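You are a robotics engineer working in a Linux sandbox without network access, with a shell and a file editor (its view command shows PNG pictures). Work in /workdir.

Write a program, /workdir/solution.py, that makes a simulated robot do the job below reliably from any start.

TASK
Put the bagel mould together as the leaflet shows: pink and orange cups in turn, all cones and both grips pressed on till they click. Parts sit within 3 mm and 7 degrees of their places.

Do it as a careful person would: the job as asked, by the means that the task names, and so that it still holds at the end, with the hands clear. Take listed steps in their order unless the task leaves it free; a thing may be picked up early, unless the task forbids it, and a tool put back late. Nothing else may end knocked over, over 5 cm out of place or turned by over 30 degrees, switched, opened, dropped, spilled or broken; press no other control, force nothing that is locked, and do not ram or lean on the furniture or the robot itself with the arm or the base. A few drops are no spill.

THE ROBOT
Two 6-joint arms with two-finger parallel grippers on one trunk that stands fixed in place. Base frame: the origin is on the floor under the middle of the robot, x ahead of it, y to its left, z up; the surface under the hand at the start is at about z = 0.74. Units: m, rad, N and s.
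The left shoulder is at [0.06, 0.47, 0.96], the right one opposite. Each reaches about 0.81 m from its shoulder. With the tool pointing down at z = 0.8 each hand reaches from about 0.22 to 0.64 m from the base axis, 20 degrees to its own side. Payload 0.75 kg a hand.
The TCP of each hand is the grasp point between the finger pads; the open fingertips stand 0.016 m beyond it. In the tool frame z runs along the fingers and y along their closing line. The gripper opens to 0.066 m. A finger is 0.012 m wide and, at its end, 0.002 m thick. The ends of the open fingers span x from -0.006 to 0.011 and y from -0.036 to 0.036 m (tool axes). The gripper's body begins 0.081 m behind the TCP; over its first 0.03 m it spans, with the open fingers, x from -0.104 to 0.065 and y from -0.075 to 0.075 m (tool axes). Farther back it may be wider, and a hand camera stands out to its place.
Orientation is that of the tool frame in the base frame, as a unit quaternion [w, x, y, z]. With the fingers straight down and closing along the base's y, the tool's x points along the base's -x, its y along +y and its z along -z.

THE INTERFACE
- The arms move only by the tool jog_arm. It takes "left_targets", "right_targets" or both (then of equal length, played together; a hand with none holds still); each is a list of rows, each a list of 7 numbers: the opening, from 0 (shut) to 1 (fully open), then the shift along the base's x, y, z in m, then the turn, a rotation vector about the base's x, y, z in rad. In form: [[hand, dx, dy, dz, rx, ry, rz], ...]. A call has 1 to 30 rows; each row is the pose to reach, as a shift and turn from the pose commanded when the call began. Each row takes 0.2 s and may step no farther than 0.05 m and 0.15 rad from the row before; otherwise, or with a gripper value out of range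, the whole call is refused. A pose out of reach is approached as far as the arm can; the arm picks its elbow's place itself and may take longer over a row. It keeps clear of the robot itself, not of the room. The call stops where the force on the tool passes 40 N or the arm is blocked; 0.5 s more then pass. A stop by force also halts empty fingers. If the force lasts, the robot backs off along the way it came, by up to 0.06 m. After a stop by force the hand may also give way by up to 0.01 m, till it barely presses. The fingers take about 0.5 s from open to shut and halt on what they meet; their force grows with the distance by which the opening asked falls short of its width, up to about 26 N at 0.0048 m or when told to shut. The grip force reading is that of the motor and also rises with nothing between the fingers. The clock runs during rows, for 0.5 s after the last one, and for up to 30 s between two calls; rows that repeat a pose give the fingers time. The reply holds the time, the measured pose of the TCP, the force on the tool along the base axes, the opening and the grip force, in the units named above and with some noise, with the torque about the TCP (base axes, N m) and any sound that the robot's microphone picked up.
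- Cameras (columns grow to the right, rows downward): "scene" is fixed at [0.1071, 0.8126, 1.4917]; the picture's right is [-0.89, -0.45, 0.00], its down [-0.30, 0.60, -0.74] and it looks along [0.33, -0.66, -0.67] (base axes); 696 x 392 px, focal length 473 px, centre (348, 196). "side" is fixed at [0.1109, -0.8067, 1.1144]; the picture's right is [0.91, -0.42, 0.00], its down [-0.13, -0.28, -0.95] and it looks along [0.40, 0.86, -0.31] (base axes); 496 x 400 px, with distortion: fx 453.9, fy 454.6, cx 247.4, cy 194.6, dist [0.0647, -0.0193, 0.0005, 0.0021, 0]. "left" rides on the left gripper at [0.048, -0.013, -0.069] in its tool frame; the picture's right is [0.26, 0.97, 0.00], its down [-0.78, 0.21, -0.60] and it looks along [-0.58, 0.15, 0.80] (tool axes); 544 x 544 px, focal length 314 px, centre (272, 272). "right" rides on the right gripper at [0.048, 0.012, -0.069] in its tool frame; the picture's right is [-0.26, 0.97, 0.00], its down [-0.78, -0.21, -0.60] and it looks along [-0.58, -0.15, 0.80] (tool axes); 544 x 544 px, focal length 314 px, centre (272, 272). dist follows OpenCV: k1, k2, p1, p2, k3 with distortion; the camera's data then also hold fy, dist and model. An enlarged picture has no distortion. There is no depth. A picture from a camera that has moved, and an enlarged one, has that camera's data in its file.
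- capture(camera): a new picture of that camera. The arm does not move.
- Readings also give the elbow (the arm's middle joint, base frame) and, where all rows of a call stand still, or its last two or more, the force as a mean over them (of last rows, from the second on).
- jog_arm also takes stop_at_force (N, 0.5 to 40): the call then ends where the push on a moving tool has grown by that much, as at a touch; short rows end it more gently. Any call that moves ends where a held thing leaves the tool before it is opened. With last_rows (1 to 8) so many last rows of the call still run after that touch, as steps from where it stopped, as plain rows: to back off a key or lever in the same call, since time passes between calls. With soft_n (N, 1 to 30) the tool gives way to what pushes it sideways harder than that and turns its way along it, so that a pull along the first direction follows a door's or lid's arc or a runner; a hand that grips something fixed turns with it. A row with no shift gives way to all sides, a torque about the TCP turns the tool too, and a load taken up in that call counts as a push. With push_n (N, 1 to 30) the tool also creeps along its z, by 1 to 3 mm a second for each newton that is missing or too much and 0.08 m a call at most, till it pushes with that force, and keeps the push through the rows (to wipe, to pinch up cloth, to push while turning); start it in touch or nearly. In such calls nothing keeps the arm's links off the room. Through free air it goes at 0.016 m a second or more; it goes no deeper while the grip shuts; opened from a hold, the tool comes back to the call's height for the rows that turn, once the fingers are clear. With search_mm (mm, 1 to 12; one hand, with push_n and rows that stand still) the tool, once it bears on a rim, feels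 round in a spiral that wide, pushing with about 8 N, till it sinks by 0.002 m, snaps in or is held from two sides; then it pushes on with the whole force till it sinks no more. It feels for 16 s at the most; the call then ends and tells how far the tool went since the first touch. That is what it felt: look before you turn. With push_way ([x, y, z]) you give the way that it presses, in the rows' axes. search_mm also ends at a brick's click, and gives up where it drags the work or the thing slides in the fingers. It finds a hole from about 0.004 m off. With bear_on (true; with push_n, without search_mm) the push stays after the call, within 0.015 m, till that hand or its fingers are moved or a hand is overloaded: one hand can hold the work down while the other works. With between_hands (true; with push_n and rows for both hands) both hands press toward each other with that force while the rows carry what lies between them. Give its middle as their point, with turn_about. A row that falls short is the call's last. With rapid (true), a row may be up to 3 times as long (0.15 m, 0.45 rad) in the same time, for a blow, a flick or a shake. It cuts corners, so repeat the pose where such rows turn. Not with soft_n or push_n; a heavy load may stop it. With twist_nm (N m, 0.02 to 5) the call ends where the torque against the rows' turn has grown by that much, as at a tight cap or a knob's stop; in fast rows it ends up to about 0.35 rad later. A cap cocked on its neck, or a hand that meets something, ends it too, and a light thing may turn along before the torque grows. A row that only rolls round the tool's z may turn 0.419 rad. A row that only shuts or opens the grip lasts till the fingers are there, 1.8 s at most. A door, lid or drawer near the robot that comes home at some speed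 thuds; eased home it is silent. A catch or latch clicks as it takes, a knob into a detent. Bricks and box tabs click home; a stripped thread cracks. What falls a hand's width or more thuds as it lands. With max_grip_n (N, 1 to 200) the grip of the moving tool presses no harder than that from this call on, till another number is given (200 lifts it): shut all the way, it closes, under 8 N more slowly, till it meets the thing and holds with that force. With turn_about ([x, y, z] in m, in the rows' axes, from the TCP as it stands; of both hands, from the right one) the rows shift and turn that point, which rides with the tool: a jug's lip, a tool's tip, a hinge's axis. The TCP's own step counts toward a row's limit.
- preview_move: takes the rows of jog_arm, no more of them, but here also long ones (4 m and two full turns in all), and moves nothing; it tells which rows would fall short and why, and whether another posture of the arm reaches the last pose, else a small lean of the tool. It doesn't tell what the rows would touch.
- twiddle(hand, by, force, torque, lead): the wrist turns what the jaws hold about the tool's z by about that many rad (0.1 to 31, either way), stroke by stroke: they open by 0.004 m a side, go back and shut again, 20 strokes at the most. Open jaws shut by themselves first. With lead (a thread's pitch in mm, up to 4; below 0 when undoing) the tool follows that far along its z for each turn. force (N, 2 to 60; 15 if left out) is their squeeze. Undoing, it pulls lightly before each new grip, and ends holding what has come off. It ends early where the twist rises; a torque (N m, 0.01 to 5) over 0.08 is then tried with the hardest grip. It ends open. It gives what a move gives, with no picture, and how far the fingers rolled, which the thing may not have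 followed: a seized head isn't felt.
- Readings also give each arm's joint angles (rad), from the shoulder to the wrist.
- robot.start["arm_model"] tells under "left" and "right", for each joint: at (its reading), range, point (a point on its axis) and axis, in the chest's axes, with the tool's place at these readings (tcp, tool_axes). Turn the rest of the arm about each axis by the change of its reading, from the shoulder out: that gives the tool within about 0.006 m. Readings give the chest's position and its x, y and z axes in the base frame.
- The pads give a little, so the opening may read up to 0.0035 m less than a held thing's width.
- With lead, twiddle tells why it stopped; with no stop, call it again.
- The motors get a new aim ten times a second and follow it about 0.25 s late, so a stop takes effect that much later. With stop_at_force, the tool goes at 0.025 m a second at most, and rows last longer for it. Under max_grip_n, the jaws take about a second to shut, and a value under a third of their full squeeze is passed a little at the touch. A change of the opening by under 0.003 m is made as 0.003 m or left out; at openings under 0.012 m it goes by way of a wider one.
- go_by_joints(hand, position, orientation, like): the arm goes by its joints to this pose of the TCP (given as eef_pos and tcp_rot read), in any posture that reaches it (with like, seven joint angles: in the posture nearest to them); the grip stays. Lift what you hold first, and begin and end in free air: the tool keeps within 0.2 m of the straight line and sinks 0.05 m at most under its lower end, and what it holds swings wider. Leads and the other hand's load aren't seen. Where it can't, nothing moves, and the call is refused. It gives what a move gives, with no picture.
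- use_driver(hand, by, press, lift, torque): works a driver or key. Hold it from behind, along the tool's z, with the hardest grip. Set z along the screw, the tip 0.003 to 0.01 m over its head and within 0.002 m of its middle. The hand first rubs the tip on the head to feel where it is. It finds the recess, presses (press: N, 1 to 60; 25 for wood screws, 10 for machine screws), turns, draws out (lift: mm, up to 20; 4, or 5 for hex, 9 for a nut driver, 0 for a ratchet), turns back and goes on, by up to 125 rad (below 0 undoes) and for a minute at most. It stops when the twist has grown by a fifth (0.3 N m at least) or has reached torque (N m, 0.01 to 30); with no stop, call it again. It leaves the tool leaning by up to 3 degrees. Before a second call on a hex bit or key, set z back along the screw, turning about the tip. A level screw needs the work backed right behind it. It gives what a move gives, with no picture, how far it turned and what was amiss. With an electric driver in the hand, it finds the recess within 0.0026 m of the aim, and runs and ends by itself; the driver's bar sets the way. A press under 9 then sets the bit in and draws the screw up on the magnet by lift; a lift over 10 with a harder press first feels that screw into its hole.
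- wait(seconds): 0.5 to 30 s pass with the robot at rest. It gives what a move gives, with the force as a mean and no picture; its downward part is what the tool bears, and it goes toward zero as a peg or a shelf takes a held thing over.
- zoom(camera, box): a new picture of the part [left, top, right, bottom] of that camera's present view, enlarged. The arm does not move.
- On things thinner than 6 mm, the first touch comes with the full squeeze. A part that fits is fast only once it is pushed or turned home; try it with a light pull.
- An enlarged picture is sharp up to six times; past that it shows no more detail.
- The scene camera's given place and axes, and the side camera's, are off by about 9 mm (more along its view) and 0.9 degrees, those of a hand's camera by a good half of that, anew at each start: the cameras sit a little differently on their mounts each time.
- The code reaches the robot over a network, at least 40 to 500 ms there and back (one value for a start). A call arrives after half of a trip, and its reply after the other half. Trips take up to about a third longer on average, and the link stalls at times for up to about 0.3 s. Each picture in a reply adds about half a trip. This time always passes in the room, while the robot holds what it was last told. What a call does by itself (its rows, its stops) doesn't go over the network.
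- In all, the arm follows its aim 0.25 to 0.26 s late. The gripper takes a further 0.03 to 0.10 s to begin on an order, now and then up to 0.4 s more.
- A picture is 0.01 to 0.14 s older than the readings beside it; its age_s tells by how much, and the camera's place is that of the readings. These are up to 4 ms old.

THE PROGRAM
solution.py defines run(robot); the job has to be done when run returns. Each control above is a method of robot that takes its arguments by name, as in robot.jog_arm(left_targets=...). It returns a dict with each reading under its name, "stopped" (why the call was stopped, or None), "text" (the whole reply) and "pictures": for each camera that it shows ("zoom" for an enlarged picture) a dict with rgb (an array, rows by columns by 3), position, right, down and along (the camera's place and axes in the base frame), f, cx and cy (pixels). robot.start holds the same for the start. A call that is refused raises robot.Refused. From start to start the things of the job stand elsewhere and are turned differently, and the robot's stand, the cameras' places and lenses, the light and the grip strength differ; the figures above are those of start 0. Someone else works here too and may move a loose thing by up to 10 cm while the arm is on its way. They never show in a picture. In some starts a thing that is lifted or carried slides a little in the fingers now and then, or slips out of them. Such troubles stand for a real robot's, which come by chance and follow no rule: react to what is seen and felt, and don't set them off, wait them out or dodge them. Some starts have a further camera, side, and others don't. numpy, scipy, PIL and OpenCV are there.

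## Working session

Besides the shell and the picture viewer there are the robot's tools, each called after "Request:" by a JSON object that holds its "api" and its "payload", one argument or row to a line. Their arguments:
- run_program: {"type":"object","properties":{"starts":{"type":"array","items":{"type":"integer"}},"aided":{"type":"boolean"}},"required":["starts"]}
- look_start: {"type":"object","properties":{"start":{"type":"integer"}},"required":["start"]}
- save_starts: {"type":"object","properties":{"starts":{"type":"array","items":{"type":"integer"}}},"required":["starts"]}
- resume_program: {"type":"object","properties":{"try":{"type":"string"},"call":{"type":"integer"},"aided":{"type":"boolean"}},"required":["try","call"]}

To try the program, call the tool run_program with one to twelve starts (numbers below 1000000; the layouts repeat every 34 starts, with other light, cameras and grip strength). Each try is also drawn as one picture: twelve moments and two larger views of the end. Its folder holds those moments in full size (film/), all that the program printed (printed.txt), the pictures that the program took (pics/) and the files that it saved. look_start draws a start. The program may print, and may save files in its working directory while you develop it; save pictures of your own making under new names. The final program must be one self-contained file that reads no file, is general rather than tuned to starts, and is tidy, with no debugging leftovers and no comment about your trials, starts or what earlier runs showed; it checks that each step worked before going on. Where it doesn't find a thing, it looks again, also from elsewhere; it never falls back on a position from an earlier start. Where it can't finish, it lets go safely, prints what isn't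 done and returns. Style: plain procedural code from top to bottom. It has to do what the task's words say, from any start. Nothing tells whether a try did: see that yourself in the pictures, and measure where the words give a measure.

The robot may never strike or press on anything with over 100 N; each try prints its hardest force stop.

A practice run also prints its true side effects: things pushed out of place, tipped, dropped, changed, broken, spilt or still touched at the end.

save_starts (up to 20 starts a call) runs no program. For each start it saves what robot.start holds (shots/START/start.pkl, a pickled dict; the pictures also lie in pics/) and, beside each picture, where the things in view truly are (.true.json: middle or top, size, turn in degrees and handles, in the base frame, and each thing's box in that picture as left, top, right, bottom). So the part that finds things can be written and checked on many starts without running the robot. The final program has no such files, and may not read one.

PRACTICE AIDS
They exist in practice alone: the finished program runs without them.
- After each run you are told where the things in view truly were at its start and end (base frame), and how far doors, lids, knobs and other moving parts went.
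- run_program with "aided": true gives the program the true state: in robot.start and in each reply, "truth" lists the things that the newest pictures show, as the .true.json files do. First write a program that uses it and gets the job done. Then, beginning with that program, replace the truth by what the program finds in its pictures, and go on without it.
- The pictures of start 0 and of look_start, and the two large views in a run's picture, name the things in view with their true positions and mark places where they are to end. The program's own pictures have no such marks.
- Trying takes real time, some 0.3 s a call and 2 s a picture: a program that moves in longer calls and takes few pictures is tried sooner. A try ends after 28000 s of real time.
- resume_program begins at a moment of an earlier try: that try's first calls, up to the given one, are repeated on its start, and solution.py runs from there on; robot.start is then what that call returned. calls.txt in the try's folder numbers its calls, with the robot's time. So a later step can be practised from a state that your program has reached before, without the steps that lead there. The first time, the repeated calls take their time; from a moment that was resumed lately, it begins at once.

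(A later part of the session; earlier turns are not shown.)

```bash
cd /workdir/dev; ls; wc -l p*.py; cat p1_arm.py
```

```text
a3.py
a4.py
a5.py
a6.py
a7.py
an1.py
an2.py
att.py
bak
base.py
bias.py
build.sh
c7.pkl
c7.py
cal.pkl
cal2.pkl
devtools.py
drop.py
dropcfg.py
e1.py
e2.py
e3.py
e4.py
e5.py
efit.py
equiv.py
ev.py
f0.py
f1.py
f2.py
f3.py
f4.py
f5.py
feas.py
feas2.py
ffit.py
fing.pkl
g1.py
g10.py
g2.py
g3.py
g4.py
g5.py
g6.py
g7.py
g8.py
g9.py
guard.py
h1.py
h10.py
h2.py
h3.py
h4.py
h5.py
h6.py
h7.py
h8.py
h9.py
kin.py
lab.py
mkfinal.py
mock.py
mont.py
notes.py
old_p1.py
p1_arm.py
p2_see.py
p3_find.py
p4_plan.py
p5_job.py
replay.py
ribtest.py
sim.py
st1.py
subset.py
t1.py
t2.py
t3.py
t4.py
t5.py
t6.py
tidy1.py
unused.py
util.py
x1.py
x10.py
x11.py
x12.py
x13.py
x14.py
x15.py
x16.py
x2.py
x3.py
x4.py
x5.py
x6.py
x7.py
x8.py
x9.py
y1.py
y2.py
y3.py
y4.py
y5.py
y6.py
y7.py
z1.py
z2.py
z3.py
z4.py
z5.py
z6.py
z7.py
z8.py
z9.py
  251 p1_arm.py
  391 p2_see.py
  281 p3_find.py
  481 p4_plan.py
  483 p5_job.py
 1887 total
"""Puts the bagel mould together as the leaflet shows: pink cups, orange cups, cones, grips.

Both arms are first calibrated with their own cameras against the fingers and the mould's frame.
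Every part is then measured close up before it is taken, and again in the fingers before it is set.
"""
import cv2
import numpy as np
from scipy import ndimage
from scipy.spatial.transform import Rotation

TABLE = 0.74
UP = np.array([0.0, 0.0, 1.0])
SIDE = {"left": -1.0, "right": 1.0}
OTHER = {"left": "right", "right": "left"}

# The arm: link lengths, the joint ranges that are used, and each joint's dead band and stiffness.
UPPER_ARM, ELBOW_OFFSET, FOREARM, HAND = 0.30594, 0.1974, 0.300, 0.1998
JOINT_LOW = np.array([-1.2, -1.0, 0.60, -2.5, 0.25, -2.93])
JOINT_HIGH = np.array([1.9, 1.195, 2.70, 2.5, 2.0, 2.93])
DEAD_BAND = np.array([0.003, 0.020, 0.005, 0.002, 0.003, 0.002])
STIFFNESS = np.array([200.0, 290.0, 315.0, 60.0, 90.0, 30.0])

# The hand, in its tool frame: the middle of the fingertips and the camera's nominal mount.
FULL_GAP = 0.066
TIP = np.array([0.0027, 0.0, 0.0168])
MOUNT_PLACE = {hand: np.array([0.0477, 0.0126 * s, -0.070]) for hand, s in SIDE.items()}
MOUNT_AXES = {hand: Rotation.from_matrix([[-0.256 * s, -0.7757, -0.5769],
                                          [0.9667, -0.2051 * s, -0.1532 * s],
                                          [0.0, -0.5969, 0.8023]]).as_matrix() for hand, s in SIDE.items()}

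# The robot with its clock, each arm's state and calibration, and what has been found on the table.
link = {}
arms = {}
world = {}


# ---------------------------------------------------------------- geometry

def length(v):
    return np.linalg.norm(v, axis=-1)


def wrap(angle):
    return (angle + np.pi) % (2 * np.pi) - np.pi


def turn(vector):
    return cv2.Rodrigues(np.array(vector, float))[0]


def turn_of(matrix):
    return Rotation.from_matrix(matrix).as_rotvec()


def about_z(angle):
    c, s = np.cos(angle), np.sin(angle)
    return np.array([[c, -s, 0.0], [s, c, 0.0], [0.0, 0.0, 1.0]])


def about_y(angle):
    c, s = np.cos(angle), np.sin(angle)
    return np.array([[c, 0.0, s], [0.0, 1.0, 0.0], [-s, 0.0, c]])


def bearing(v):
    return np.arctan2(v[1], v[0])


def tool_axes(heading, lean):
    """Closing line level, camera side toward heading; with lean > 0 the fingers point that way too."""
    return about_z(heading + np.pi) @ about_y(np.pi + lean)


def solve(misses, start, guess, spread, softness, rounds=3):
    """Robust least squares; guess and spread are what is known beforehand."""
    x, spread = np.array(start, float), np.array(spread, float)
    for _ in range(rounds):
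        miss = misses(x)
        slope = np.array([misses(x + step) - miss for step in np.diag(1e-4 * spread)]) / 1e-4
        weighted = slope / (1 + (miss / softness) ** 2)
        x -= spread * np.linalg.solve(weighted @ slope.T + np.eye(len(x)), weighted @ miss + (x - guess) / spread)
    return x


# ---------------------------------------------------------------- kinematics

def shoulder(hand):
    return np.array([0.06, -0.47 * SIDE[hand], 0.96])


def forward(hand, q):
    s = SIDE[hand]
    waist = about_z(s * q[0])
    fore = waist @ about_y(q[1] + q[2])
    axes = fore @ about_z(s * q[3]) @ about_y(q[4]) @ about_z(s * q[5])
    elbow = shoulder(hand) + UPPER_ARM * waist @ about_y(q[1] + ELBOW_OFFSET)[:, 2]
    return elbow + FOREARM * fore[:, 2] + HAND * axes[:, 2], axes


def inverse(hand, place, axes):
    """Joint angles with the elbow up and the wrist bent down, or None out of reach."""
    s = SIDE[hand]
    wrist = place - HAND * axes[:, 2] - shoulder(hand)
    span = np.sqrt(wrist @ wrist)
    if not 0.1 < span < UPPER_ARM + FOREARM:
        return None
    bend = np.arccos((span ** 2 - UPPER_ARM ** 2 - FOREARM ** 2) / (2 * UPPER_ARM * FOREARM))
    lift = np.arccos(wrist[2] / span) - np.arctan2(FOREARM * np.sin(bend), UPPER_ARM + FOREARM * np.cos(bend))
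    rest = (about_z(bearing(wrist)) @ about_y(lift + bend)).T @ axes
    return np.array([s * bearing(wrist), lift - ELBOW_OFFSET, bend + ELBOW_OFFSET, s * bearing(rest[:, 2]),
                     np.arccos(max(-1.0, min(1.0, rest[2, 2]))), s * np.arctan2(rest[2, 1], -rest[2, 0])])


def pose_miss(pose, goal):
    return np.r_[goal[0] - pose[0], turn_of(goal[1] @ pose[1].T)]


def jacobian(hand, q):
    pose = forward(hand, q)
    return np.array([pose_miss(pose, forward(hand, q + step)) for step in 1e-5 * np.eye(6)]).T / 1e-5


def tool_pose(hand, q=None):
    """Where the tool truly is at these readings, by the calibration."""
    arm = arms[hand]
    place, axes = forward(hand, (arm["q"] if q is None else q) + arm["offsets"])
    return place + arm["base"], axes


def joints_for(hand, place, axes, slack=0.0):
    """The readings at which the tool truly has this pose, or None outside the joint ranges."""
    arm = arms[hand]
    q = inverse(hand, place - arm["base"], axes)
    if q is None:
        return None
    q = q - arm["offsets"]
    return q if (q > JOINT_LOW - slack).all() and (q < JOINT_HIGH + slack).all() else None


# ---------------------------------------------------------------- moving

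def take_readings(reply):
    link["time"] = reply["time_s"]
    for hand, arm in arms.items():
        arm["q"] = np.delete(np.array(reply[hand + "_joint angles"], float), 2)
        arm["gap"] = reply[hand + "_finger_gap"]


def jog(hand, rows, **options):
    """Sends rows with the present opening. False if they were refused, stopped or out of reach."""
    arm, robot = arms[hand], link["robot"]
    rows = [[min(1.0, arm["opening"] / FULL_GAP)] + [float(v) for v in row] for row in rows]
    try:
        reply = robot.jog_arm(**{hand + "_targets": rows}, **options)
    except robot.Refused:
        return False
    take_readings(reply)
    arm["sounds"] += " " + (reply.get("heard") or "")
    return not reply["stopped"] and "out of reach" not in reply["text"]


def set_gap(hand, gap, **options):
    """Opens or shuts the fingers, and gives them time to get there."""
    arms[hand]["opening"] = float(gap)
    jog(hand, [np.zeros(6)], **options)
    jog(hand, [np.zeros(6)])


def commanded(hand, aim):
    """The pose to command so that the joints, sagging under the arm's weight, pull toward aim."""
    upper, fore = UPPER_ARM * np.sin(aim[1] + ELBOW_OFFSET), FOREARM * np.sin(aim[1] + aim[2])
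    return forward(hand, aim - np.array([0.0, 0.061 * upper + 0.036 * fore, 0.033 * fore, 0.0, 0.0, 0.0]))


def steps(hand, start, end, pace=1.0):
    """Aims on the straight line in joint space, each a row's length from the last."""
    poses = [commanded(hand, aim) for aim in np.linspace(start, end, 7)]
    moves = np.array([pose_miss(a, b) for a, b in zip(poses, poses[1:])])
    rows = 6 * max(length(moves[:, :3]).max() / 0.044, length(moves[:, 3:]).max() / 0.125)
    return list(np.linspace(start, end, int(rows / pace) + 2)[1:])


def play(hand, aims):
    """Sends aims as rows. False if the arm was stopped."""
    arm = arms[hand]
    for batch in np.array_split(aims, len(aims) // 23 + 1):
        origin = commanded(hand, arm["aim"])
        if not jog(hand, [pose_miss(origin, commanded(hand, aim)) for aim in batch]):
            arm["aim"] = arm["q"]
            return False
        arm["aim"] = batch[-1]
    return True


def drive(hand, waypoints, pace=1.0):
    """Follows straight lines in joint space, leading each joint by its dead band. False if it was stopped."""
    arm = arms[hand]
    here, aims = arm["q"], [arm["aim"]]
    for goal in waypoints:
        lead = np.clip((goal - here) / 0.003, -1, 1) * DEAD_BAND
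        lead[1] = np.sign(goal[1] - here[1]) * DEAD_BAND[1] if abs(goal[1] - here[1]) > 3e-4 else 0.0
        if len(aims) == 1 and abs(here + lead - aims[0]).max() > 0.01:
            aims += steps(hand, aims[-1], here + lead)
        aims += steps(hand, aims[-1], goal + lead, pace)
        before, here = here, goal
    if abs(aims[-1] - aims[-2]).max() > 0.03:
        aims.insert(-1, 0.2 * aims[-2] + 0.8 * aims[-1])
    if not play(hand, aims[1:] + aims[-1:]):
        return False
    moved = (arm["q"] - before) * np.sign(lead) > 0.002
    arm["aim"] = arm["q"] + np.where(moved, lead, np.clip(arm["aim"] - arm["q"], -DEAD_BAND, DEAD_BAND))
    return True


def settle(hand, pose, within, point=TIP, way=UP):
    """Brings a point of the tool onto the line that runs this way through its goal, sparing the stiff shoulder."""
    arm = arms[hand]
    weight = np.array([1.0, 1.0, 0.2, 0.03, 0.03, 0.03])

    def miss_at(q):
        place, axes = tool_pose(hand, q)
        miss = pose_miss((place + axes @ point, axes), (pose[0] + pose[1] @ point, pose[1]))
        miss[:2] -= way[:2] * miss[2] / way[2]
        return miss * weight

    for _ in range(4):
        miss = miss_at(arm["q"])
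        note("settle", miss / weight * 1000)
        if length(miss[:3]) < within and length(miss[3:]) < 0.001:
            break
        rows = np.array([miss - miss_at(arm["q"] + step) for step in 1e-5 * np.eye(6)]).T / 1e-5
        damping = np.array([0.02, 0.03, 0.05, 0.02, 0.02, 0.01])
        for _ in range(2):
            step = np.linalg.solve(rows.T @ rows + np.diag(damping ** 2), rows.T @ miss)
            damping[1] = 30.0 if -0.008 < step[1] < 0.001 else damping[1]
        if not drive(hand, [arm["q"] + 0.85 * step]):
            return False
    return length(miss_at(arm["q"])[:3]) < 2.5 * within


def reach(hand, poses, pace=0.6):
    """Moves through nearby tool poses."""
    waypoints = [joints_for(hand, *pose, slack=0.12) for pose in poses]
    return not any(q is None for q in waypoints) and drive(hand, waypoints, pace)


def lean_on(hand, newtons):
    """Adds a push straight down, by asking each joint for its share of the torque."""
    arm = arms[hand]
    torques = jacobian(hand, arm["q"]).T @ np.r_[-newtons * UP, np.cross(tool_pose(hand)[1] @ TIP, -newtons * UP)]
    return play(hand, [arm["aim"] + share * torques / STIFFNESS for share in (0.5, 1.0, 1.0)])
```

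```bash
cd /workdir/dev; cat p5_job.py
```

```text
# ---------------------------------------------------------------- handling parts

# The most force that the fingers may use on each thing, and how far above its seat a part begins to enter.
SQUEEZE = {"cup": 8.0, "cone": 200.0, "grip": 200.0, "frame": 200.0}
ENTRY = {"cup": 0.006, "cone": 0.0085, "grip": 0.009}


def lifted(pose, height):
    return pose[0] + height * UP, pose[1]


def above(hand, pose):
    return tool_pose(hand)[0][2] - pose[0][2]


def hover(hand, pose):
    """Goes to the place above a tool pose and takes a picture there."""
    q = joints_for(hand, *lifted(pose, HOVER), slack=0.15)
    return take_view(hand) if q is not None and travel(hand, q) else None


def lower(hand, pose, within=0.003):
    """Comes down to a tool pose. False if the hand stays farther above it than this."""
    for _ in range(2):
        if not reach(hand, [pose], 0.5):
            return False
        if above(hand, pose) < 0.003:
            break
    return above(hand, pose) < within


def rise(hand):
    pose = tool_pose(hand)
    if not reach(hand, [lifted(pose, HOVER / 3), lifted(pose, HOVER)]) and above(hand, pose) < HOVER / 2:
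        drive(hand, [arms[hand]["q"] - [0, HOVER / 0.5, 0, 0, 0, 0]], 0.6)


def still_held(hand):
    """Whether the fingers hold their part; where one was lost is kept for the search."""
    arm = arms[hand]
    if arm["held"] is not None and arm["gap"] < 0.004:
        print(f"A {SHAPE[arm['held']['kind']]} slipped out of the fingers and has to be found again.")
        note("LOST", arm["gap"], tool_pose(hand)[0] * 1000)
        arm["held"], world["changed at"] = None, np.r_[tool_pose(hand)[0][:2], TABLE]
    return arm["held"] is not None


def pinch(grasp):
    """Comes down around a thing and shuts the fingers. If they do not hold it, they open and rise again."""
    hand, style, pose = grasp["hand"], grasp["style"], grasp["pose"]
    if reach(hand, [lifted(pose, 0.017)]) and settle(hand, lifted(pose, 0.017), 0.001) and lower(hand, pose):
        note("down", pose_miss(tool_pose(hand), pose) * 1000, force(hand))
        set_gap(hand, 0.0, max_grip_n=SQUEEZE[SHAPE[grasp["part"]["kind"]]])
        note("gap", arms[hand]["gap"] * 1000)
        if 0.72 * style["width"] - 0.002 < arms[hand]["gap"] < style["width"] + 0.003 + 0.015 * abs(style["skew"]):
            return True
        set_gap(hand, style["gap"])
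    note("PINCH FAILED", pose_miss(tool_pose(hand), pose) * 1000, force(hand))
    rise(hand)
    return False


def take(grasp):
    """Looks closely at a part and picks it up. False if it is not as expected, or not in the fingers."""
    hand, part, style = grasp["hand"], grasp["part"], grasp["style"]
    arm, before = arms[hand], dict(part)
    arm["opening"] = style["gap"]
    part["failures"].append((hand, style["name"]))
    view = hover(hand, grasp["pose"])
    if view is None:
        return False
    note_parts(view, part)
    if part["view"] != view["number"]:
        note("NOT SEEN")
        forget(part)
        world["changed at"] = middle(part)
        return False
    note("seen", (middle(part) - middle(before)) * 1000, part["merit"])
    alike = [dict(other, headings=[heading]) for other in styles(part) if other["name"] == style["name"]
             for heading in other["headings"] if abs(wrap(heading - grasp["heading"])) < 0.25]
    maps = height_maps(all_but(part))
    grasp = cheapest(best_grasp(hand, part, other, maps, 0.02) for other in alike)
    if not possible(grasp) or part["kind"] != before["kind"] or part["pose"][1][:, 2] @ before["pose"][1][:, 2] < 0.9:
        note("CHANGED")
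        return False
    if not pinch(grasp):
        part["merit"] = 0.4
        return False
    forget(part)
    offset = (grasp["pose"][0] - tool_pose(hand)[0]) @ grasp["pose"][1] * [1, 0, 1]
    arm.update(held=part, hold=(grasp["hold"][0] + offset, grasp["hold"][1]), grasp=grasp, touched=False)
    rise(hand)
    return still_held(hand)


def let_go(hand):
    """Opens the fingers a little and leaves upward. Returns the part, with the pose in which it was left."""
    arm = arms[hand]
    part, arm["held"] = arm["held"], None
    part.update(pose=carried(tool_pose(hand), arm["hold"]), merit=0.7)
    set_gap(hand, release_gap(arm["grasp"]))
    rise(hand)
    return part


def held_grasp(hand):
    return dict(arms[hand]["grasp"], hold=arms[hand]["hold"])


def put_down(hand, way):
    """Sets the held part on the table as planned, or else on another free place."""
    arm, part, tried = arms[hand], arms[hand]["held"], []
    track_hold(take_view(hand))
    for _ in range(8):
        grasp, maps, room = held_grasp(hand), height_maps(all_but()), elbow_room(part)
        spots = free_spots(part, [hand], tool_pose(hand)[0])
        choices = [(spot, table_poses(grasp, spot, stand)) for stand in (True, False) for spot in spots]
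        if way["spot"] is not None:
            any_spin = way["stand"] and part["kind"] != "grip"
            choices.insert(0, (way["spot"], table_poses(grasp, way["spot"], True) if any_spin else [way["goal"]]))
        settings = (dict(best_setting(grasp, poses, maps), spot=spot) for spot, poses in choices
                    if height_under(room, spot) > 0.01 and all(length(spot - other) > 0.02 for other in tried))
        setting = next(filter(possible, settings), None)
        if setting is None:
            break
        tried.append(setting["spot"])
        view = hover(hand, holding(arm["hold"], setting["pose"]))
        if not still_held(hand):
            return
        if view is None:
            continue
        track_hold(view)
        note_parts(view)
        pose = holding(arm["hold"], setting["pose"])
        clear = (height_under(elbow_room(part), setting["spot"]) > 0.005
                 and ease(hand, pose, release_gap(grasp), height_maps(all_but()), 0.05) < np.inf)
        down = clear and reach(hand, [lifted(pose, 0.008)]) and lower(hand, lifted(pose, -0.001), 0.008)
        note("put", clear, down, pose_miss(tool_pose(hand), pose) * 1000, force(hand))
        if not still_held(hand):
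            return
        if down:
            let_go(hand)
            if upright(part) and part["kind"] != "grip":
                part["pose"] = resting(SHAPE[part["kind"]], setting["spot"], np.eye(3))
            if way["spot"] is not None:
                part["failures"] = []
            world["parts"].append(part)
            return
        arm["touched"] = arm["touched"] or clear
        rise(hand)
    set_down_anyhow(hand)


def set_down_anyhow(hand):
    """Lowers the hand over a free place until it or its load is on the table, and lets go."""
    note("ANYHOW")
    arm = arms[hand]
    spot = (free_spots(arm["held"], [hand], tool_pose(hand)[0]) + [tool_pose(hand)[0]])[0]
    axes = tool_axes(bearing(spot - shoulder(hand)), 0.25)
    pose = np.r_[spot[:2], TABLE - (moving_points(hand) @ axes[2]).min()], axes
    if hover(hand, pose):
        lower(hand, pose)
    let_go(hand)
    world["changed at"] = np.r_[spot[:2], TABLE]


# ---------------------------------------------------------------- mounting

def clicked(hand):
    return any(word in arms[hand]["sounds"] for word in ("snap", "click"))


def sight_seat(view, seat):
    """Measures the seat close up. False if it is not as expected."""
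    found = track_frame(view, seat_pose(seat)[0])
    if seat["kind"] != "cone":
        return found
    return not note_jam(view, seat["cup"]) and track_cup(view, seat)


def seated(hand, seat, spin):
    """The tool pose that has the held part in its seat, turned by spin in the frame."""
    return holding(arms[hand]["hold"], (seat_pose(seat)[0], world["frame"]["pose"][1] @ spin))


def run_up(hand, entry):
    """The pose from which the shoulder alone brings the tool down to the entry, and the held part's way there."""
    q, point = joints_for(hand, *entry, slack=0.2), arms[hand]["hold"][0]
    if q is None:
        return lifted(entry, 0.006), UP
    start = tool_pose(hand, q - [0, 0.006 / length((entry[0] - shoulder(hand))[:2]), 0, 0, 0, 0])
    return start, start[0] - entry[0] + (start[1] - entry[1]) @ point


def thread(hand, seat, spin, aside):
    """Lines the held part up just above its seat and lowers it in. False if it catches."""
    arm, entry = arms[hand], ENTRY[SHAPE[seat["kind"]]]
    if not reach(hand, [run_up(hand, lifted(seated(hand, seat, spin), entry + 0.001))[0]]) or not still_held(hand):
        return False
    view = take_view(hand)
    if not track_hold(view) or not sight_seat(view, seat):
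        return False
    goal = seated(hand, seat, spin)
    note("AIM", seat["kind"], hand, *["%.2f" % v for v in np.r_[in_hand(view)[0]["pose"][0] * 1000, seat_pose(seat)[0] * 1000, turn_of(in_hand(view)[0]["pose"][1] @ (world["frame"]["pose"][1] @ spin).T) * 1000, bearing(goal[1][:, 0]), bearing(world["frame"]["pose"][1][:, 0])]])
    start, way = run_up(hand, (goal[0] + entry * UP + aside, goal[1]))
    if not settle(hand, start, 0.0006, arm["hold"][0], way):
        return False
    for _ in range(2):
        drop = above(hand, goal) - entry + 0.0045
        if drop > 0.0015:
            drive(hand, [arm["q"] + [0, drop / length((goal[0] - shoulder(hand))[:2]), 0, 0, 0, 0]], 0.2)
            note("in", pose_miss(tool_pose(hand), goal) * 1000, force(hand), clicked(hand))
    if above(hand, goal) > entry - 0.002:
        return False
    reach(hand, [goal], 0.3)
    note("on", pose_miss(tool_pose(hand), goal) * 1000, force(hand), clicked(hand))
    return above(hand, goal) < (0.003 if SHAPE[seat["kind"]] == "cup" else 0.007)


def press_home(hand):
    """Presses harder and harder until the part clicks."""
    for _ in range(7):
        if clicked(hand) or not lean_on(hand, 5.0):
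            break
        note("press", force(hand), clicked(hand))
    return clicked(hand)


def leave_mounted(hand, seat):
    """Lets go of the part in its seat and looks whether it sits there."""
    drive(hand, [arms[hand]["q"] - [0, 0.0002, 0, 0, 0, 0]])
    seat["part"] = dict(let_go(hand), pose=seat_pose(seat))
    view = take_view(hand)
    track_frame(view, seat_pose(seat)[0])
    jammed = SHAPE[seat["kind"]] == "cup" and note_jam(view, seat)
    if not jammed and sits_well(view, seat) is False:
        inspect()


def mount(hand, seat):
    """Brings the held part to its seat and, but for a cup, presses it on till it clicks."""
    arm = arms[hand]
    for approach in range(3):
        setting = best_setting(held_grasp(hand), seat_poses(seat), seat_maps(seat), 0.02)
        if not seat_is_ready(seat) or not possible(setting):
            return
        spin = world["frame"]["pose"][1].T @ setting["pose"][1]
        view = hover(hand, seated(hand, seat, spin))
        if not still_held(hand) or view is None or not track_hold(view):
            return
        if not sight_seat(view, seat):
            inspect()
            continue
        if ease(hand, seated(hand, seat, spin), release_gap(arm["grasp"]), seat_maps(seat), 0.05) == np.inf:
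            continue
        for attempt in range(3):
            arm["sounds"] = ""
            aside = 0.0006 * approach * about_z(2.1 * attempt + approach)[:, 0]
            entered = thread(hand, seat, spin, aside)
            if not still_held(hand):
                return
            if clicked(hand) or entered and (SHAPE[seat["kind"]] == "cup" or press_home(hand)):
                leave_mounted(hand, seat)
                return
            arm["touched"] = True
            if not seat_is_ready(seat):
                break
        rise(hand)


# ---------------------------------------------------------------- keeping track

def get_ready(robot):
    link["robot"] = robot
    world.update({"parts": [], "seats": [], "frame": {"kind": "frame", "pose": None}, "room": ROBOT_STAND,
                  "reserved": np.zeros(GRID.shape[:2], np.uint8), "changed at": None})
    for hand in SIDE:
        arms[hand] = {"offsets": np.zeros(6), "base": np.zeros(3), "camera": (MOUNT_PLACE[hand], MOUNT_AXES[hand]),
                      "opening": FULL_GAP, "held": None, "sounds": "", "surveys": 0}
    take_readings(robot.start)
    for arm in arms.values():
        arm["aim"] = arm["q"]


def calibrate():
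    """Surveys the table and calibrates both arms against the frame. False if the pictures do not agree."""
    views, closer, sightings = [], [], []
    for hand in ("right", "left"):
        own = list(overviews(hand))
        if len(own) < 2 or calibrate_camera(own) < 0.4:
            return False
        views += own
    for view in views:
        sighted = spot_frame(view, 0.55)
        if sighted is not None:
            sightings.append((view, sighted))
            world["frame"]["pose"] = level_pose(carried(camera_pose(view), sighted))
    if not sightings:
        return False
    calibrate_arms(sightings)
    map_room(views)
    for hand in ("left", "right"):
        closer += frame_views(hand, 4)
    for view in closer:
        sighted = sight_frame(view, world["frame"]["pose"], 0.38) or spot_frame(view, 0.55)
        sightings += [] if sighted is None else [(view, sighted)]
    misses = calibrate_arms(sightings)
    note("calibration", misses, len(closer), world["frame"]["pose"][0] * 1000)
    if (misses > 10).sum() > 1 or any(sum(view["hand"] == hand for view, _ in sightings) < 3 for hand in SIDE):
        return False
    map_room(views)
    for view in views + closer:
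        note_parts(view)
    return True


def lay_out_seats():
    """The seats in the leaflet's order; the row nearer the robot is pink, orange, pink."""
    axes = world["frame"]["pose"][1]
    holes = sorted(HOLES, key=lambda hole: -(axes @ hole)[0])
    cups = [{"kind": "pink" if ((axes @ (hole * [0, 1, 0]))[0] < 0) == (hole[0] != 0) else "orange",
             "place": hole - FLANGE * UP, "axes": np.eye(3)} for hole in holes]
    cones = [{"kind": "cone", "place": cup["place"] + CUP_FLOOR * UP, "axes": np.eye(3), "cup": cup} for cup in cups]
    grips = [{"kind": "grip", "place": rib, "axes": about_z(np.pi / 2)} for rib in RIBS]
    world["seats"] = sorted(cups, key=lambda cup: cup["kind"] != "pink") + cones + grips
    for seat in world["seats"]:
        seat.update(part=None, tries=0)


def seat_is_ready(seat):
    return seat["part"] is None and (seat["kind"] != "cone" or seat["cup"]["part"] is not None)


def open_seats():
    return [seat for seat in world["seats"] if seat_is_ready(seat) and seat["tries"] < 12]


def loose_parts(*kinds):
    """The surest of the known loose parts, no more of a kind than can be left."""
    parts = sorted(world["parts"], key=lambda part: -part["merit"])
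    return [part for kind in kinds for part in [part for part in parts if part["kind"] == kind][:missing().count(kind)]]


def missing():
    return [seat["kind"] for seat in world["seats"] if seat["part"] is None]


def all_known():
    return sum(part["merit"] > 0.35 for part in loose_parts(*KINDS)) == len(missing())


def search(point):
    """Looks for missing parts, first around this place."""
    note("SEARCH", point * 1000)
    for view in looks_at(point):
        if length(point - world["frame"]["pose"][0]) < 0.25:
            note_frame(view)
        note_parts(view)
        if all_known():
            return


def inspect():
    """Finds the frame again and looks at all that was mounted. A seat that never shows its part counts as empty."""
    note("INSPECT")
    doubted = [(seat, []) for seat in world["seats"] if seat["part"] is not None]
    for view in looks_at(world["frame"]["pose"][0]):
        if note_frame(view):
            doubted = [(seat, verdicts + [sits_well(view, seat)]) for seat, verdicts in doubted]
            doubted = [(seat, verdicts) for seat, verdicts in doubted if True not in verdicts]
            if all(verdicts.count(False) >= 3 for _, verdicts in doubted):
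                break
    for seat, verdicts in doubted:
        if verdicts.count(False) >= 2:
            note("EMPTY", seat["kind"])
            seat["part"], world["changed at"] = None, seat_pose(seat)[0]


# ---------------------------------------------------------------- the job

# After this many seconds no new step is begun.
PATIENCE = 3600.0


def carry_out(way, seat=None):
    """Takes a part, and mounts it or sets it down elsewhere."""
    note("PLAN", way["part"]["kind"], way["hand"], middle(way["part"])[:2] * 1000, str(way["style"]["name"]), way["cost"],
         *(("mount", seat_pose(seat)[0][:2] * 1000) if way["spot"] is None else ("stand" if way["stand"] else "lay", way["spot"][:2] * 1000)))
    if take(way) and way["spot"] is None:
        mount(way["hand"], seat)
    if still_held(way["hand"]):
        put_down(way["hand"], way)
    point, world["changed at"] = world["changed at"], None
    if point is not None and not all_known():
        search(point)


def drag_frame(way):
    """Pinches the frame and slides it over the table to its new place."""
    hand = way["hand"]
    note("DRAG", hand, pose_miss(world["frame"]["pose"], way["goal"]) * 1000, way["style"]["lean"], way["cost"])
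    arms[hand]["opening"] = way["style"]["gap"]
    view = hover(hand, way["pose"])
    seen = view is not None and track_frame(view, way["part"]["pose"][0])
    if seen and pinch(dict(way, pose=holding(way["hold"], world["frame"]["pose"]))):
        hold = seen_from(tool_pose(hand), world["frame"]["pose"])
        reach(hand, [lifted(holding(hold, pose), 0.001) for pose in frame_path(way["goal"])[1:]], 0.3)
        note("dragged", pose_miss(carried(tool_pose(hand), hold), way["goal"]) * 1000, force(hand))
        shift_frame(level_pose(carried(tool_pose(hand), hold)))
        set_gap(hand, way["style"]["gap"])
        rise(hand)
    inspect()


def make_room(limit):
    """Fetches the parts that the filled mould would hem in, and slides the frame to where all seats are in reach."""
    for _ in range(12):
        parts = loose_parts(*KINDS)
        hemmed = [part for part in parts if hindrance(world["frame"]["pose"], part) > 6]
        drag = NO_WAY if within_reach(world["frame"]["pose"], limit) and not hemmed else plan_drag(hemmed)
        path = frame_path(drag["goal"]) if possible(drag) else []
        swept = tops_of([{"kind": "frame", "pose": pose} for pose in path], 0.006)
        in_way = [part for part in parts if ((tops_of([part], 0.002) > TABLE) & (swept > TABLE)).any()]
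        later = mould_at(drag.get("goal", world["frame"]["pose"]))
        world["reserved"] = (np.maximum(cv2.dilate(swept, disc(0.02)), tops_of(later, 0.02)) > TABLE).astype(np.uint8)
        maps = height_maps(later)
        awkward = in_way + [part for part in parts
                            if cheapest(grasps(part, maps))["cost"] > 3.0 and part.get("moves", 0) < 3]
        way = first_way(plan_aside, awkward) or first_way(plan_unblocking, awkward)
        if way is not None:
            way["part"]["moves"] = way["part"].get("moves", 0) + 1
            carry_out(way)
        elif path:
            drag_frame(drag)
            limit += 0.3
        else:
            break
    world["reserved"][:] = 0


def work_toward(seat):
    """Does the next step for a seat or, where there is none, removes what hinders."""
    seat["tries"] += 1
    parts = loose_parts(seat["kind"])
    strays = [part for part in loose_parts(*KINDS) if on_frame(middle(part), 0.0)]
    way = first_way(plan_aside, strays) or plan_step(seat, parts)
    if not possible(way):
        way = first_way(plan_unblocking, parts) or NO_WAY
    if possible(way):
        carry_out(way, seat)
        world["reserved"][:] = 0
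        return
    note("NO WAY", seat["kind"], len(parts))
    seat["tries"] += 2
    for part in parts:
        forget(part)
    search(middle(parts[0]) if parts else world["frame"]["pose"][0])
    make_room(2.0)


def run(robot):
    get_ready(robot)
    if not any(calibrate() for _ in range(3)):
        print("Not done: the mould's frame was not found, so nothing was mounted.")
        return
    lay_out_seats()
    if not all_known():
        search(world["frame"]["pose"][0])
    make_room(0.9)
    while link["time"] < PATIENCE:
        if not open_seats():
            inspect()
        if not open_seats():
            break
        work_toward(open_seats()[0])
    for hand in SIDE:
        park(hand)
    if missing():
        print("Not done: these seats are empty: " + ", ".join(missing()) + ".")
    else:
        print("The mould is complete.")
```

```bash
cd /workdir/dev; cat p3_find.py
```

```text
# ---------------------------------------------------------------- finding things

# By how much a part's patch is shrunk to part it from its neighbours, and the least and most area that is left.
PATCH = {"cup": (0.014, 4e-4, 4e-3), "cone": (0.002, 1e-4, 1.2e-3), "grip": (0.004, 3e-4, 2.5e-3)}


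def largest_patch(mask, radius):
    patches = cv2.morphologyEx(mask.astype(np.uint8), cv2.MORPH_OPEN, disc(radius))
    count, labels, stats, _ = cv2.connectedComponentsWithStats(patches)
    return (labels == 1 + stats[1:, cv2.CC_STAT_AREA].argmax()).astype(np.uint8) if count > 1 else patches


def map_room(views):
    """Maps the table's top, and the leaflet as a steep slope that begins at its foot."""
    bare, bright = np.zeros((2,) + GRID.shape[:2])
    for view in views:
        light = over_table(view, "frame")
        green = greenness(cv2.blur(view["rgb"].astype(np.float32), (5, 5))) > 0.5 * greenness(table_colour(view))
        bare += from_above(view, np.where(green & (abs(light) < 0.6), 1.0, -0.5), TABLE, 12)
        white = (light > 0.6) & (feature(view, "red") < RED) & (things_mask(view, [world["frame"]], 8) == 0)
        bright += from_above(view, np.where(white, 1.0, -0.5), TABLE, 12)
    top = largest_patch(bare > 0, 0.012)
    world["table"] = cv2.fillConvexPoly(top, cv2.convexHull(cv2.findNonZero(top)), 1)
    leaflet = largest_patch((bright > 0) & (GRID[..., 0] > 0.55) & (world["table"] > 0), 0.012)
    depth = np.cumsum(np.maximum.accumulate(leaflet, axis=1), axis=1) * CELL
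    slope = (TABLE + np.minimum(3.0 * depth, 0.3)).astype(np.float32)
    world["room"] = np.maximum(cv2.dilate(slope, disc(0.012)), ROBOT_STAND)


def placed_parts():
    return [seat["part"] for seat in world["seats"] if seat["part"] is not None]


def shows_table(view):
    """Where the line of sight meets the table's top, rather than the floor beyond its edge."""
    rows, columns = view["rgb"].shape[:2]
    places = on_level(view, np.mgrid[:columns, :rows].T, TABLE)
    return height_under(cv2.erode(world["table"], disc(0.006)), places).reshape(rows, columns) > 0


def part_mask(view, shape):
    red = feature(view, "red") > RED
    if shape == "cone":
        cups = cv2.dilate(red.astype(np.uint8), np.ones((5, 5)))
        others = things_mask(view, [world["frame"]] + placed_parts(), 5) | cups
        return (over_table(view, shape) > np.where(shows_table(view), 0.6, 1.1)) & (others == 0)
    return red if shape == "cup" else feature(view, "teal") > TEAL


def blobs(view, mask, shape):
    """The middle and the bearing of each patch on the table that is about as large as such a part."""
    shrink, least, most = PATCH[shape]
    plan = (from_above(view, mask, TABLE + 0.012, 2) > 0.5).astype(np.uint8)
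    plan = cv2.erode(cv2.morphologyEx(plan, cv2.MORPH_CLOSE, disc(shrink / 3)), disc(shrink))
    _, labels, stats, _ = cv2.connectedComponentsWithStats(plan)
    areas = stats[:, cv2.CC_STAT_AREA] * CELL ** 2
    for label in np.flatnonzero((areas > least) & (areas < most)):
        points = GRID[labels == label]
        spot = points.mean(0)
        if height_under(world["table"], spot) and height_under(world["room"], spot) < TABLE + 0.05:
            yield spot, bearing(np.linalg.eigh(np.cov(points[:, :2].T))[1][:, 1])


def spans_for(view, pose, slack):
    """Search widths in pixels, from this many metres down to the finest."""
    return np.round(np.geomspace(np.clip(slack * view["f"] / pose[0][2], 3, 30), 2, 5))


def fit_part(view, shape, pose, spread, slack, hidden, axes=np.eye(3), pieces=None, along=None, start=None):
    """Fits a part's outline near a pose; spread tells how far a point on its axis may be off and turned."""
    camera, pivot = camera_pose(view), (along or MIDDLE[shape]) * pose[1][:, 2]

    def moved(x):
        turned = turn(axes @ x[3:])
        return pose[0] + axes @ x[:3] + pivot - turned @ pivot, turned @ pose[1]

    layer = feature(view, shape), hidden, lambda seen: silhouette(view, seen, pieces or SOLIDS[shape])
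    spans = spans_for(view, seen_from(camera, pose), slack)
    fit = fit_outline(view, [layer], lambda x: seen_from(camera, moved(x)), spread, spans, start)
    return dict(fit, pose=moved(fit["x"]))


def on_frame(point, margin):
    x, y, _ = abs((point - world["frame"]["pose"][0]) @ world["frame"]["pose"][1]) - margin
    return any(x < piece[:, 0].max() and y < piece[:, 1].max() for piece in SOLIDS["frame"])


def fit_askew(view, shape, spot, yaw):
    """Fits a part that may lie at any height and tilt on the frame."""
    hidden, pixel = things_mask(view, placed_parts() + in_hand(view), 2), base_pixels(view, spot + (TABLE + 0.012) * UP)
    poses = [resting(shape, on_level(view, pixel, level + MIDDLE[shape])[0], about_z(yaw), level)
             for level in TABLE + np.array([0.004, 0.016, 0.028])]
    fits = [fit_part(view, shape, pose, [0.006, 0.006, 0.005, 0.15, 0.15, 0.2], 0.008, hidden) for pose in poses]
    note("askew", shape, *[v for fit in fits for v in (fit["pose"][0] * 1000, fit["x"][3:] * 1000, fit["share"], fit["sight"])])
    return max(fits, key=lambda fit: fit["share"])


def find_parts(view, shape, mask):
    """The loose parts of one shape in this picture: at rest on the table, or askew on the frame."""
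    hidden, found = things_mask(view, in_hand(view)), []
    for spot, yaw in blobs(view, mask, shape):
        if any(length(spot[:2] - middle(part)[:2]) < 0.025 for part in placed_parts()):
            continue
        attitudes = [about_z(yaw)] + ([about_z(yaw) @ LYING, about_z(yaw + np.pi) @ LYING] if shape == "cone" else [])
        fits = [fit_part(view, shape, resting(shape, spot, axes), [0.006, 0.006, 0.002, 1e-4, 1e-4, 0.3], 0.005, hidden)
                for axes in attitudes]
        fit = max(fits, key=lambda fit: fit["share"])
        if shape != "cone" and on_frame(spot, 0.025) and (fit["share"] < 0.85 or on_frame(spot, 0.0)):
            fit = max([fit, fit_askew(view, shape, spot, yaw)], key=lambda fit: fit["share"])
        if fit["share"] > 0.5 and fit["sight"] > 0.55:
            part = {"kind": shape, "pose": fit["pose"], "view": view["number"],
                    "merit": fit["share"] * fit["sight"] - 0.6 * length(spot + TABLE * UP - camera_pose(view)[0])}
            if shape == "cup":
                inside = base_pixels(view, lathe((0.02, 0.02)) + fit["pose"][0])
                _, g, b = np.median(sample(view["rgb"], inside[None])[0], axis=0)
                part["kind"] = "pink" if b > 0.85 * g else "orange"
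            found.append(part)
    return found


def forget(part):
    world["parts"] = [other for other in world["parts"] if other is not part]


def note_parts(view, wanted=None):
    """Brings the list of loose parts up to date with a picture; the wanted one always takes the new pose."""
    hidden = things_mask(view, [world["frame"]] + placed_parts() + in_hand(view), 10).astype(np.float32)
    for shape in MIDDLE:
        mask = part_mask(view, shape) & (things_mask(view, in_hand(view), 8) == 0)
        for part in [part for part in world["parts"] if SHAPE[part["kind"]] == shape]:
            spots = base_pixels(view, middle(part) + lathe((0.003, 0.0), (0.008, 0.0)))
            if not sample(hidden, spots, 1.0).any() and not sample(mask.astype(np.float32), spots).any():
                forget(part)
        for new in find_parts(view, shape, mask):
            old = next((part for part in world["parts"] if SHAPE[part["kind"]] == shape
                        and length(middle(part)[:2] - middle(new)[:2]) < (0.02 if shape == "cone" else 0.03)), None)
            if old is None:
                world["parts"].append(dict(new, failures=[]))
            elif old is wanted or new["merit"] > old["merit"]:
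                old.update(new)


def seat_pose(seat):
    return carried(world["frame"]["pose"], (seat["place"], seat["axes"]))


def shift_frame(pose):
    """Notes a new pose of the frame; what sits in it goes along."""
    for part in placed_parts():
        part["pose"] = carried(pose, seen_from(world["frame"]["pose"], part["pose"]))
    world["frame"]["pose"] = pose


def note_frame(view):
    """Finds the frame anew in a picture from above. False if it does not show."""
    old = world["frame"]["pose"]
    sighted = sight_frame(view, old, 0.25) or spot_frame(view, 0.25)
    if sighted is None:
        return False
    place, axes = level_pose(carried(camera_pose(view), sighted))
    shift_frame((place, axes if axes[:, 0] @ old[1][:, 0] > 0 else axes @ about_z(np.pi)))
    return True


def in_hand(view):
    """The held part, as a list of none or one."""
    arm, tool = arms[view["hand"]], tool_pose(view["hand"], view["q"])
    return [] if arm["held"] is None else [dict(arm["held"], pose=carried(tool, arm["hold"]))]


def track_frame(view, pivot):
    """Refits the frame's pose close up, as it shows around the pivot. False if it is not there."""
    camera, (place, axes) = camera_pose(view), level_pose(world["frame"]["pose"])

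    def moved(x):
        return pivot + x[:3] + turn(x[3:]) @ (place - pivot), turn(x[3:]) @ axes

    lines = frame_lines(seen_from(camera, (place, axes)))
    lines = lines[length(lines[:, 0] @ axes.T + place - pivot) < 0.16]
    parts = world["parts"] + placed_parts() + in_hand(view)
    layers = [(feature(view, "frame"), things_mask(view, parts, 6), lambda _: lines)]
    cups = [seat["part"] for seat in world["seats"] if seat["part"] is not None and SHAPE[seat["kind"]] == "cup"]
    near = [piece + seat["place"] for seat in world["seats"] for piece in CUP_TOP
            if any(seat["part"] is cup for cup in cups) and length(seat_pose(seat)[0] - pivot) < 0.14]
    if near:
        others = [part for part in parts if not any(part is cup for cup in cups)]
        rims = silhouette(view, seen_from(camera, (place, axes)), near, 36)
        layers.append((feature(view, "cup"), things_mask(view, others, 6), lambda _: rims))
    spread = [0.005, 0.005, 0.002, 0.005, 0.005, 0.03]
    fit = fit_outline(view, layers, lambda x: seen_from(camera, moved(x)), spread, (18, 11, 6, 4, 3, 2))
    note("frame", fit["x"] * 1000, fit["share"], fit["count"])
    if fit["share"] < 0.45 or fit["count"] < 12:
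        return False
    shift_frame(moved(fit["x"]))
    return True


def track_hold(view):
    """Refits how the held part sits in the fingers. False if it does not show there.

    A cone that has touched something has more likely swung about the pinch than slid.
    """
    arm, tool, part = arms[view["hand"]], tool_pose(view["hand"], view["q"]), in_hand(view)[0]
    shape, style, across = SHAPE[part["kind"]], arm["grasp"]["style"], arm["hold"][1][1]
    squash = 0.0 if shape == "cone" else max(0.0, 1 - (view["gap"] + 0.0007) / style["width"])
    pieces = [piece - squash * np.outer(piece @ across, across) for piece in SOLIDS[shape]]
    hidden, swung = finger_mask(view, 3), shape == "cone" and arm["touched"]

    def fit_from(start, spread, slack):
        return fit_part(view, shape, part["pose"], spread, slack, hidden, tool[1], pieces, style["along"], start)

    spread = [0.0008, 0.0005, 0.0008, 0.01, 0.1, 0.01] if swung else [0.003, 0.0005, 0.002, 0.01, 0.02, 0.01]
    fit = fit_from(None, spread, 0.005)
    if fit["share"] < 0.8:
        tilts, swing = ((0,), [0.005, 0.01, 0.005]) if shape == "cup" else ((0, -0.3, 0.3), [0.04, 0.15, 0.08])
        spread = [0.005, 0.001, 0.005] + swing
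        slides = [(x, 0, z, 0, tilt, 0) for x in (0, -0.005, 0.005) for z in (0, 0.006) for tilt in tilts]
        fits = [fit_from(slide, spread, 0.004) for slide in slides]
        slid = max(fits, key=lambda fit: fit["count"] * (1 - 0.3 * abs(fit["x"][4])))
        note("slid?", slid["x"] * 1000, slid["share"], slid["count"] / (fit["count"] + 0.1))
        fit = slid if slid["share"] > fit["share"] + 0.1 and slid["count"] > fit["count"] else fit
    note("hold", fit["x"] * 1000, fit["share"], fit["sight"])
    if fit["share"] < 0.4:
        return False
    arm["hold"] = seen_from(tool, fit["pose"])
    return True


def track_cup(view, seat):
    """Refits the cup that a cone's seat lies in. False if it is not there."""
    cup = seat["cup"]["part"]
    hidden = things_mask(view, [part for part in placed_parts() if part is not cup] + in_hand(view), 3)
    spread = [0.003, 0.003, 0.0015, 0.005, 0.005, 1e-4]
    fit = fit_part(view, "cup", seat_pose(seat["cup"]), spread, 0.005, hidden, pieces=CUP_TOP)
    note("cup", fit["x"] * 1000, fit["share"], fit["sight"])
    if fit["share"] < 0.45:
        return False
    cup["pose"] = fit["pose"]
    seat["place"] = seen_from(world["frame"]["pose"], carried(fit["pose"], (CUP_FLOOR * UP, np.eye(3))))[0]
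    return True


def note_jam(view, seat):
    """Whether a close picture shows the seat's cup stuck above its place; if so, it counts as loose again."""
    cup, spread = seat["part"], [0.003, 0.003, 0.003, 0.08, 0.08, 0.06]
    hidden = things_mask(view, [part for part in placed_parts() if part is not cup] + in_hand(view), 3)
    tilts = (0, 0), (0.11, 0), (-0.11, 0), (0, 0.11), (0, -0.11)
    starts = [np.zeros(6)] + [(0, 0, 0.004, *tilt, 0) for tilt in tilts]
    fits = [fit_part(view, "cup", seat_pose(seat), spread, 0.004, hidden, pieces=CUP_TOP, start=x) for x in starts]
    fit = max(fits, key=lambda fit: fit["count"])
    jammed = fit["share"] > 0.8 and fit["x"][2] > 0.0028 and length(fit["x"][:2]) < 0.006
    note("JAM" if jammed else "no jam", fit["x"] * 1000, fit["share"])
    if jammed:
        seat["part"] = None
        world["parts"].append(dict(cup, pose=fit["pose"], failures=[]))
    return jammed


def sits_well(view, seat):
    """Whether the picture shows the seat's part in its place; None if the seat is hidden."""
    shape, pose = SHAPE[seat["kind"]], seat_pose(seat)
    if shape == "cone":
        spots = base_pixels(view, lathe((0.003, CONE_HEIGHT - 0.004)) + pose[0])
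        if sample(things_mask(view, in_hand(view)).astype(np.float32), spots, 1.0).any():
            return None
        red, white = (np.median(sample(image, spots)) for image in (feature(view, "red"), over_table(view, "cone")))
        note("sits cone", red * 100, white)
        return bool(red < 0.055 and white > 0.4)
    others = [part for part in placed_parts()
              if part is not seat["part"] and (shape == "cup" or part["kind"] != "cone")]
    hidden = things_mask(view, others + in_hand(view), 3)
    spots = base_pixels(view, solids(seat)[0] @ pose[1].T + pose[0])
    if (sample(hidden.astype(np.float32), spots, 1.0) > 0).mean() > 0.5:
        return None
    pieces = CUP_TOP if shape == "cup" else SOLIDS[shape]
    fit = fit_part(view, shape, pose, [0.003, 0.003, 0.002, 0.06, 0.06, 0.06], 0.004, hidden, pieces=pieces)
    note("sits", shape, fit["x"] * 1000, fit["share"], fit["sight"])
    miss = fit["x"]
    return bool(fit["share"] > 0.55 and length(miss[:2]) < 0.005 and miss[2] < 0.0025 and length(miss[3:]) < 0.12)
```

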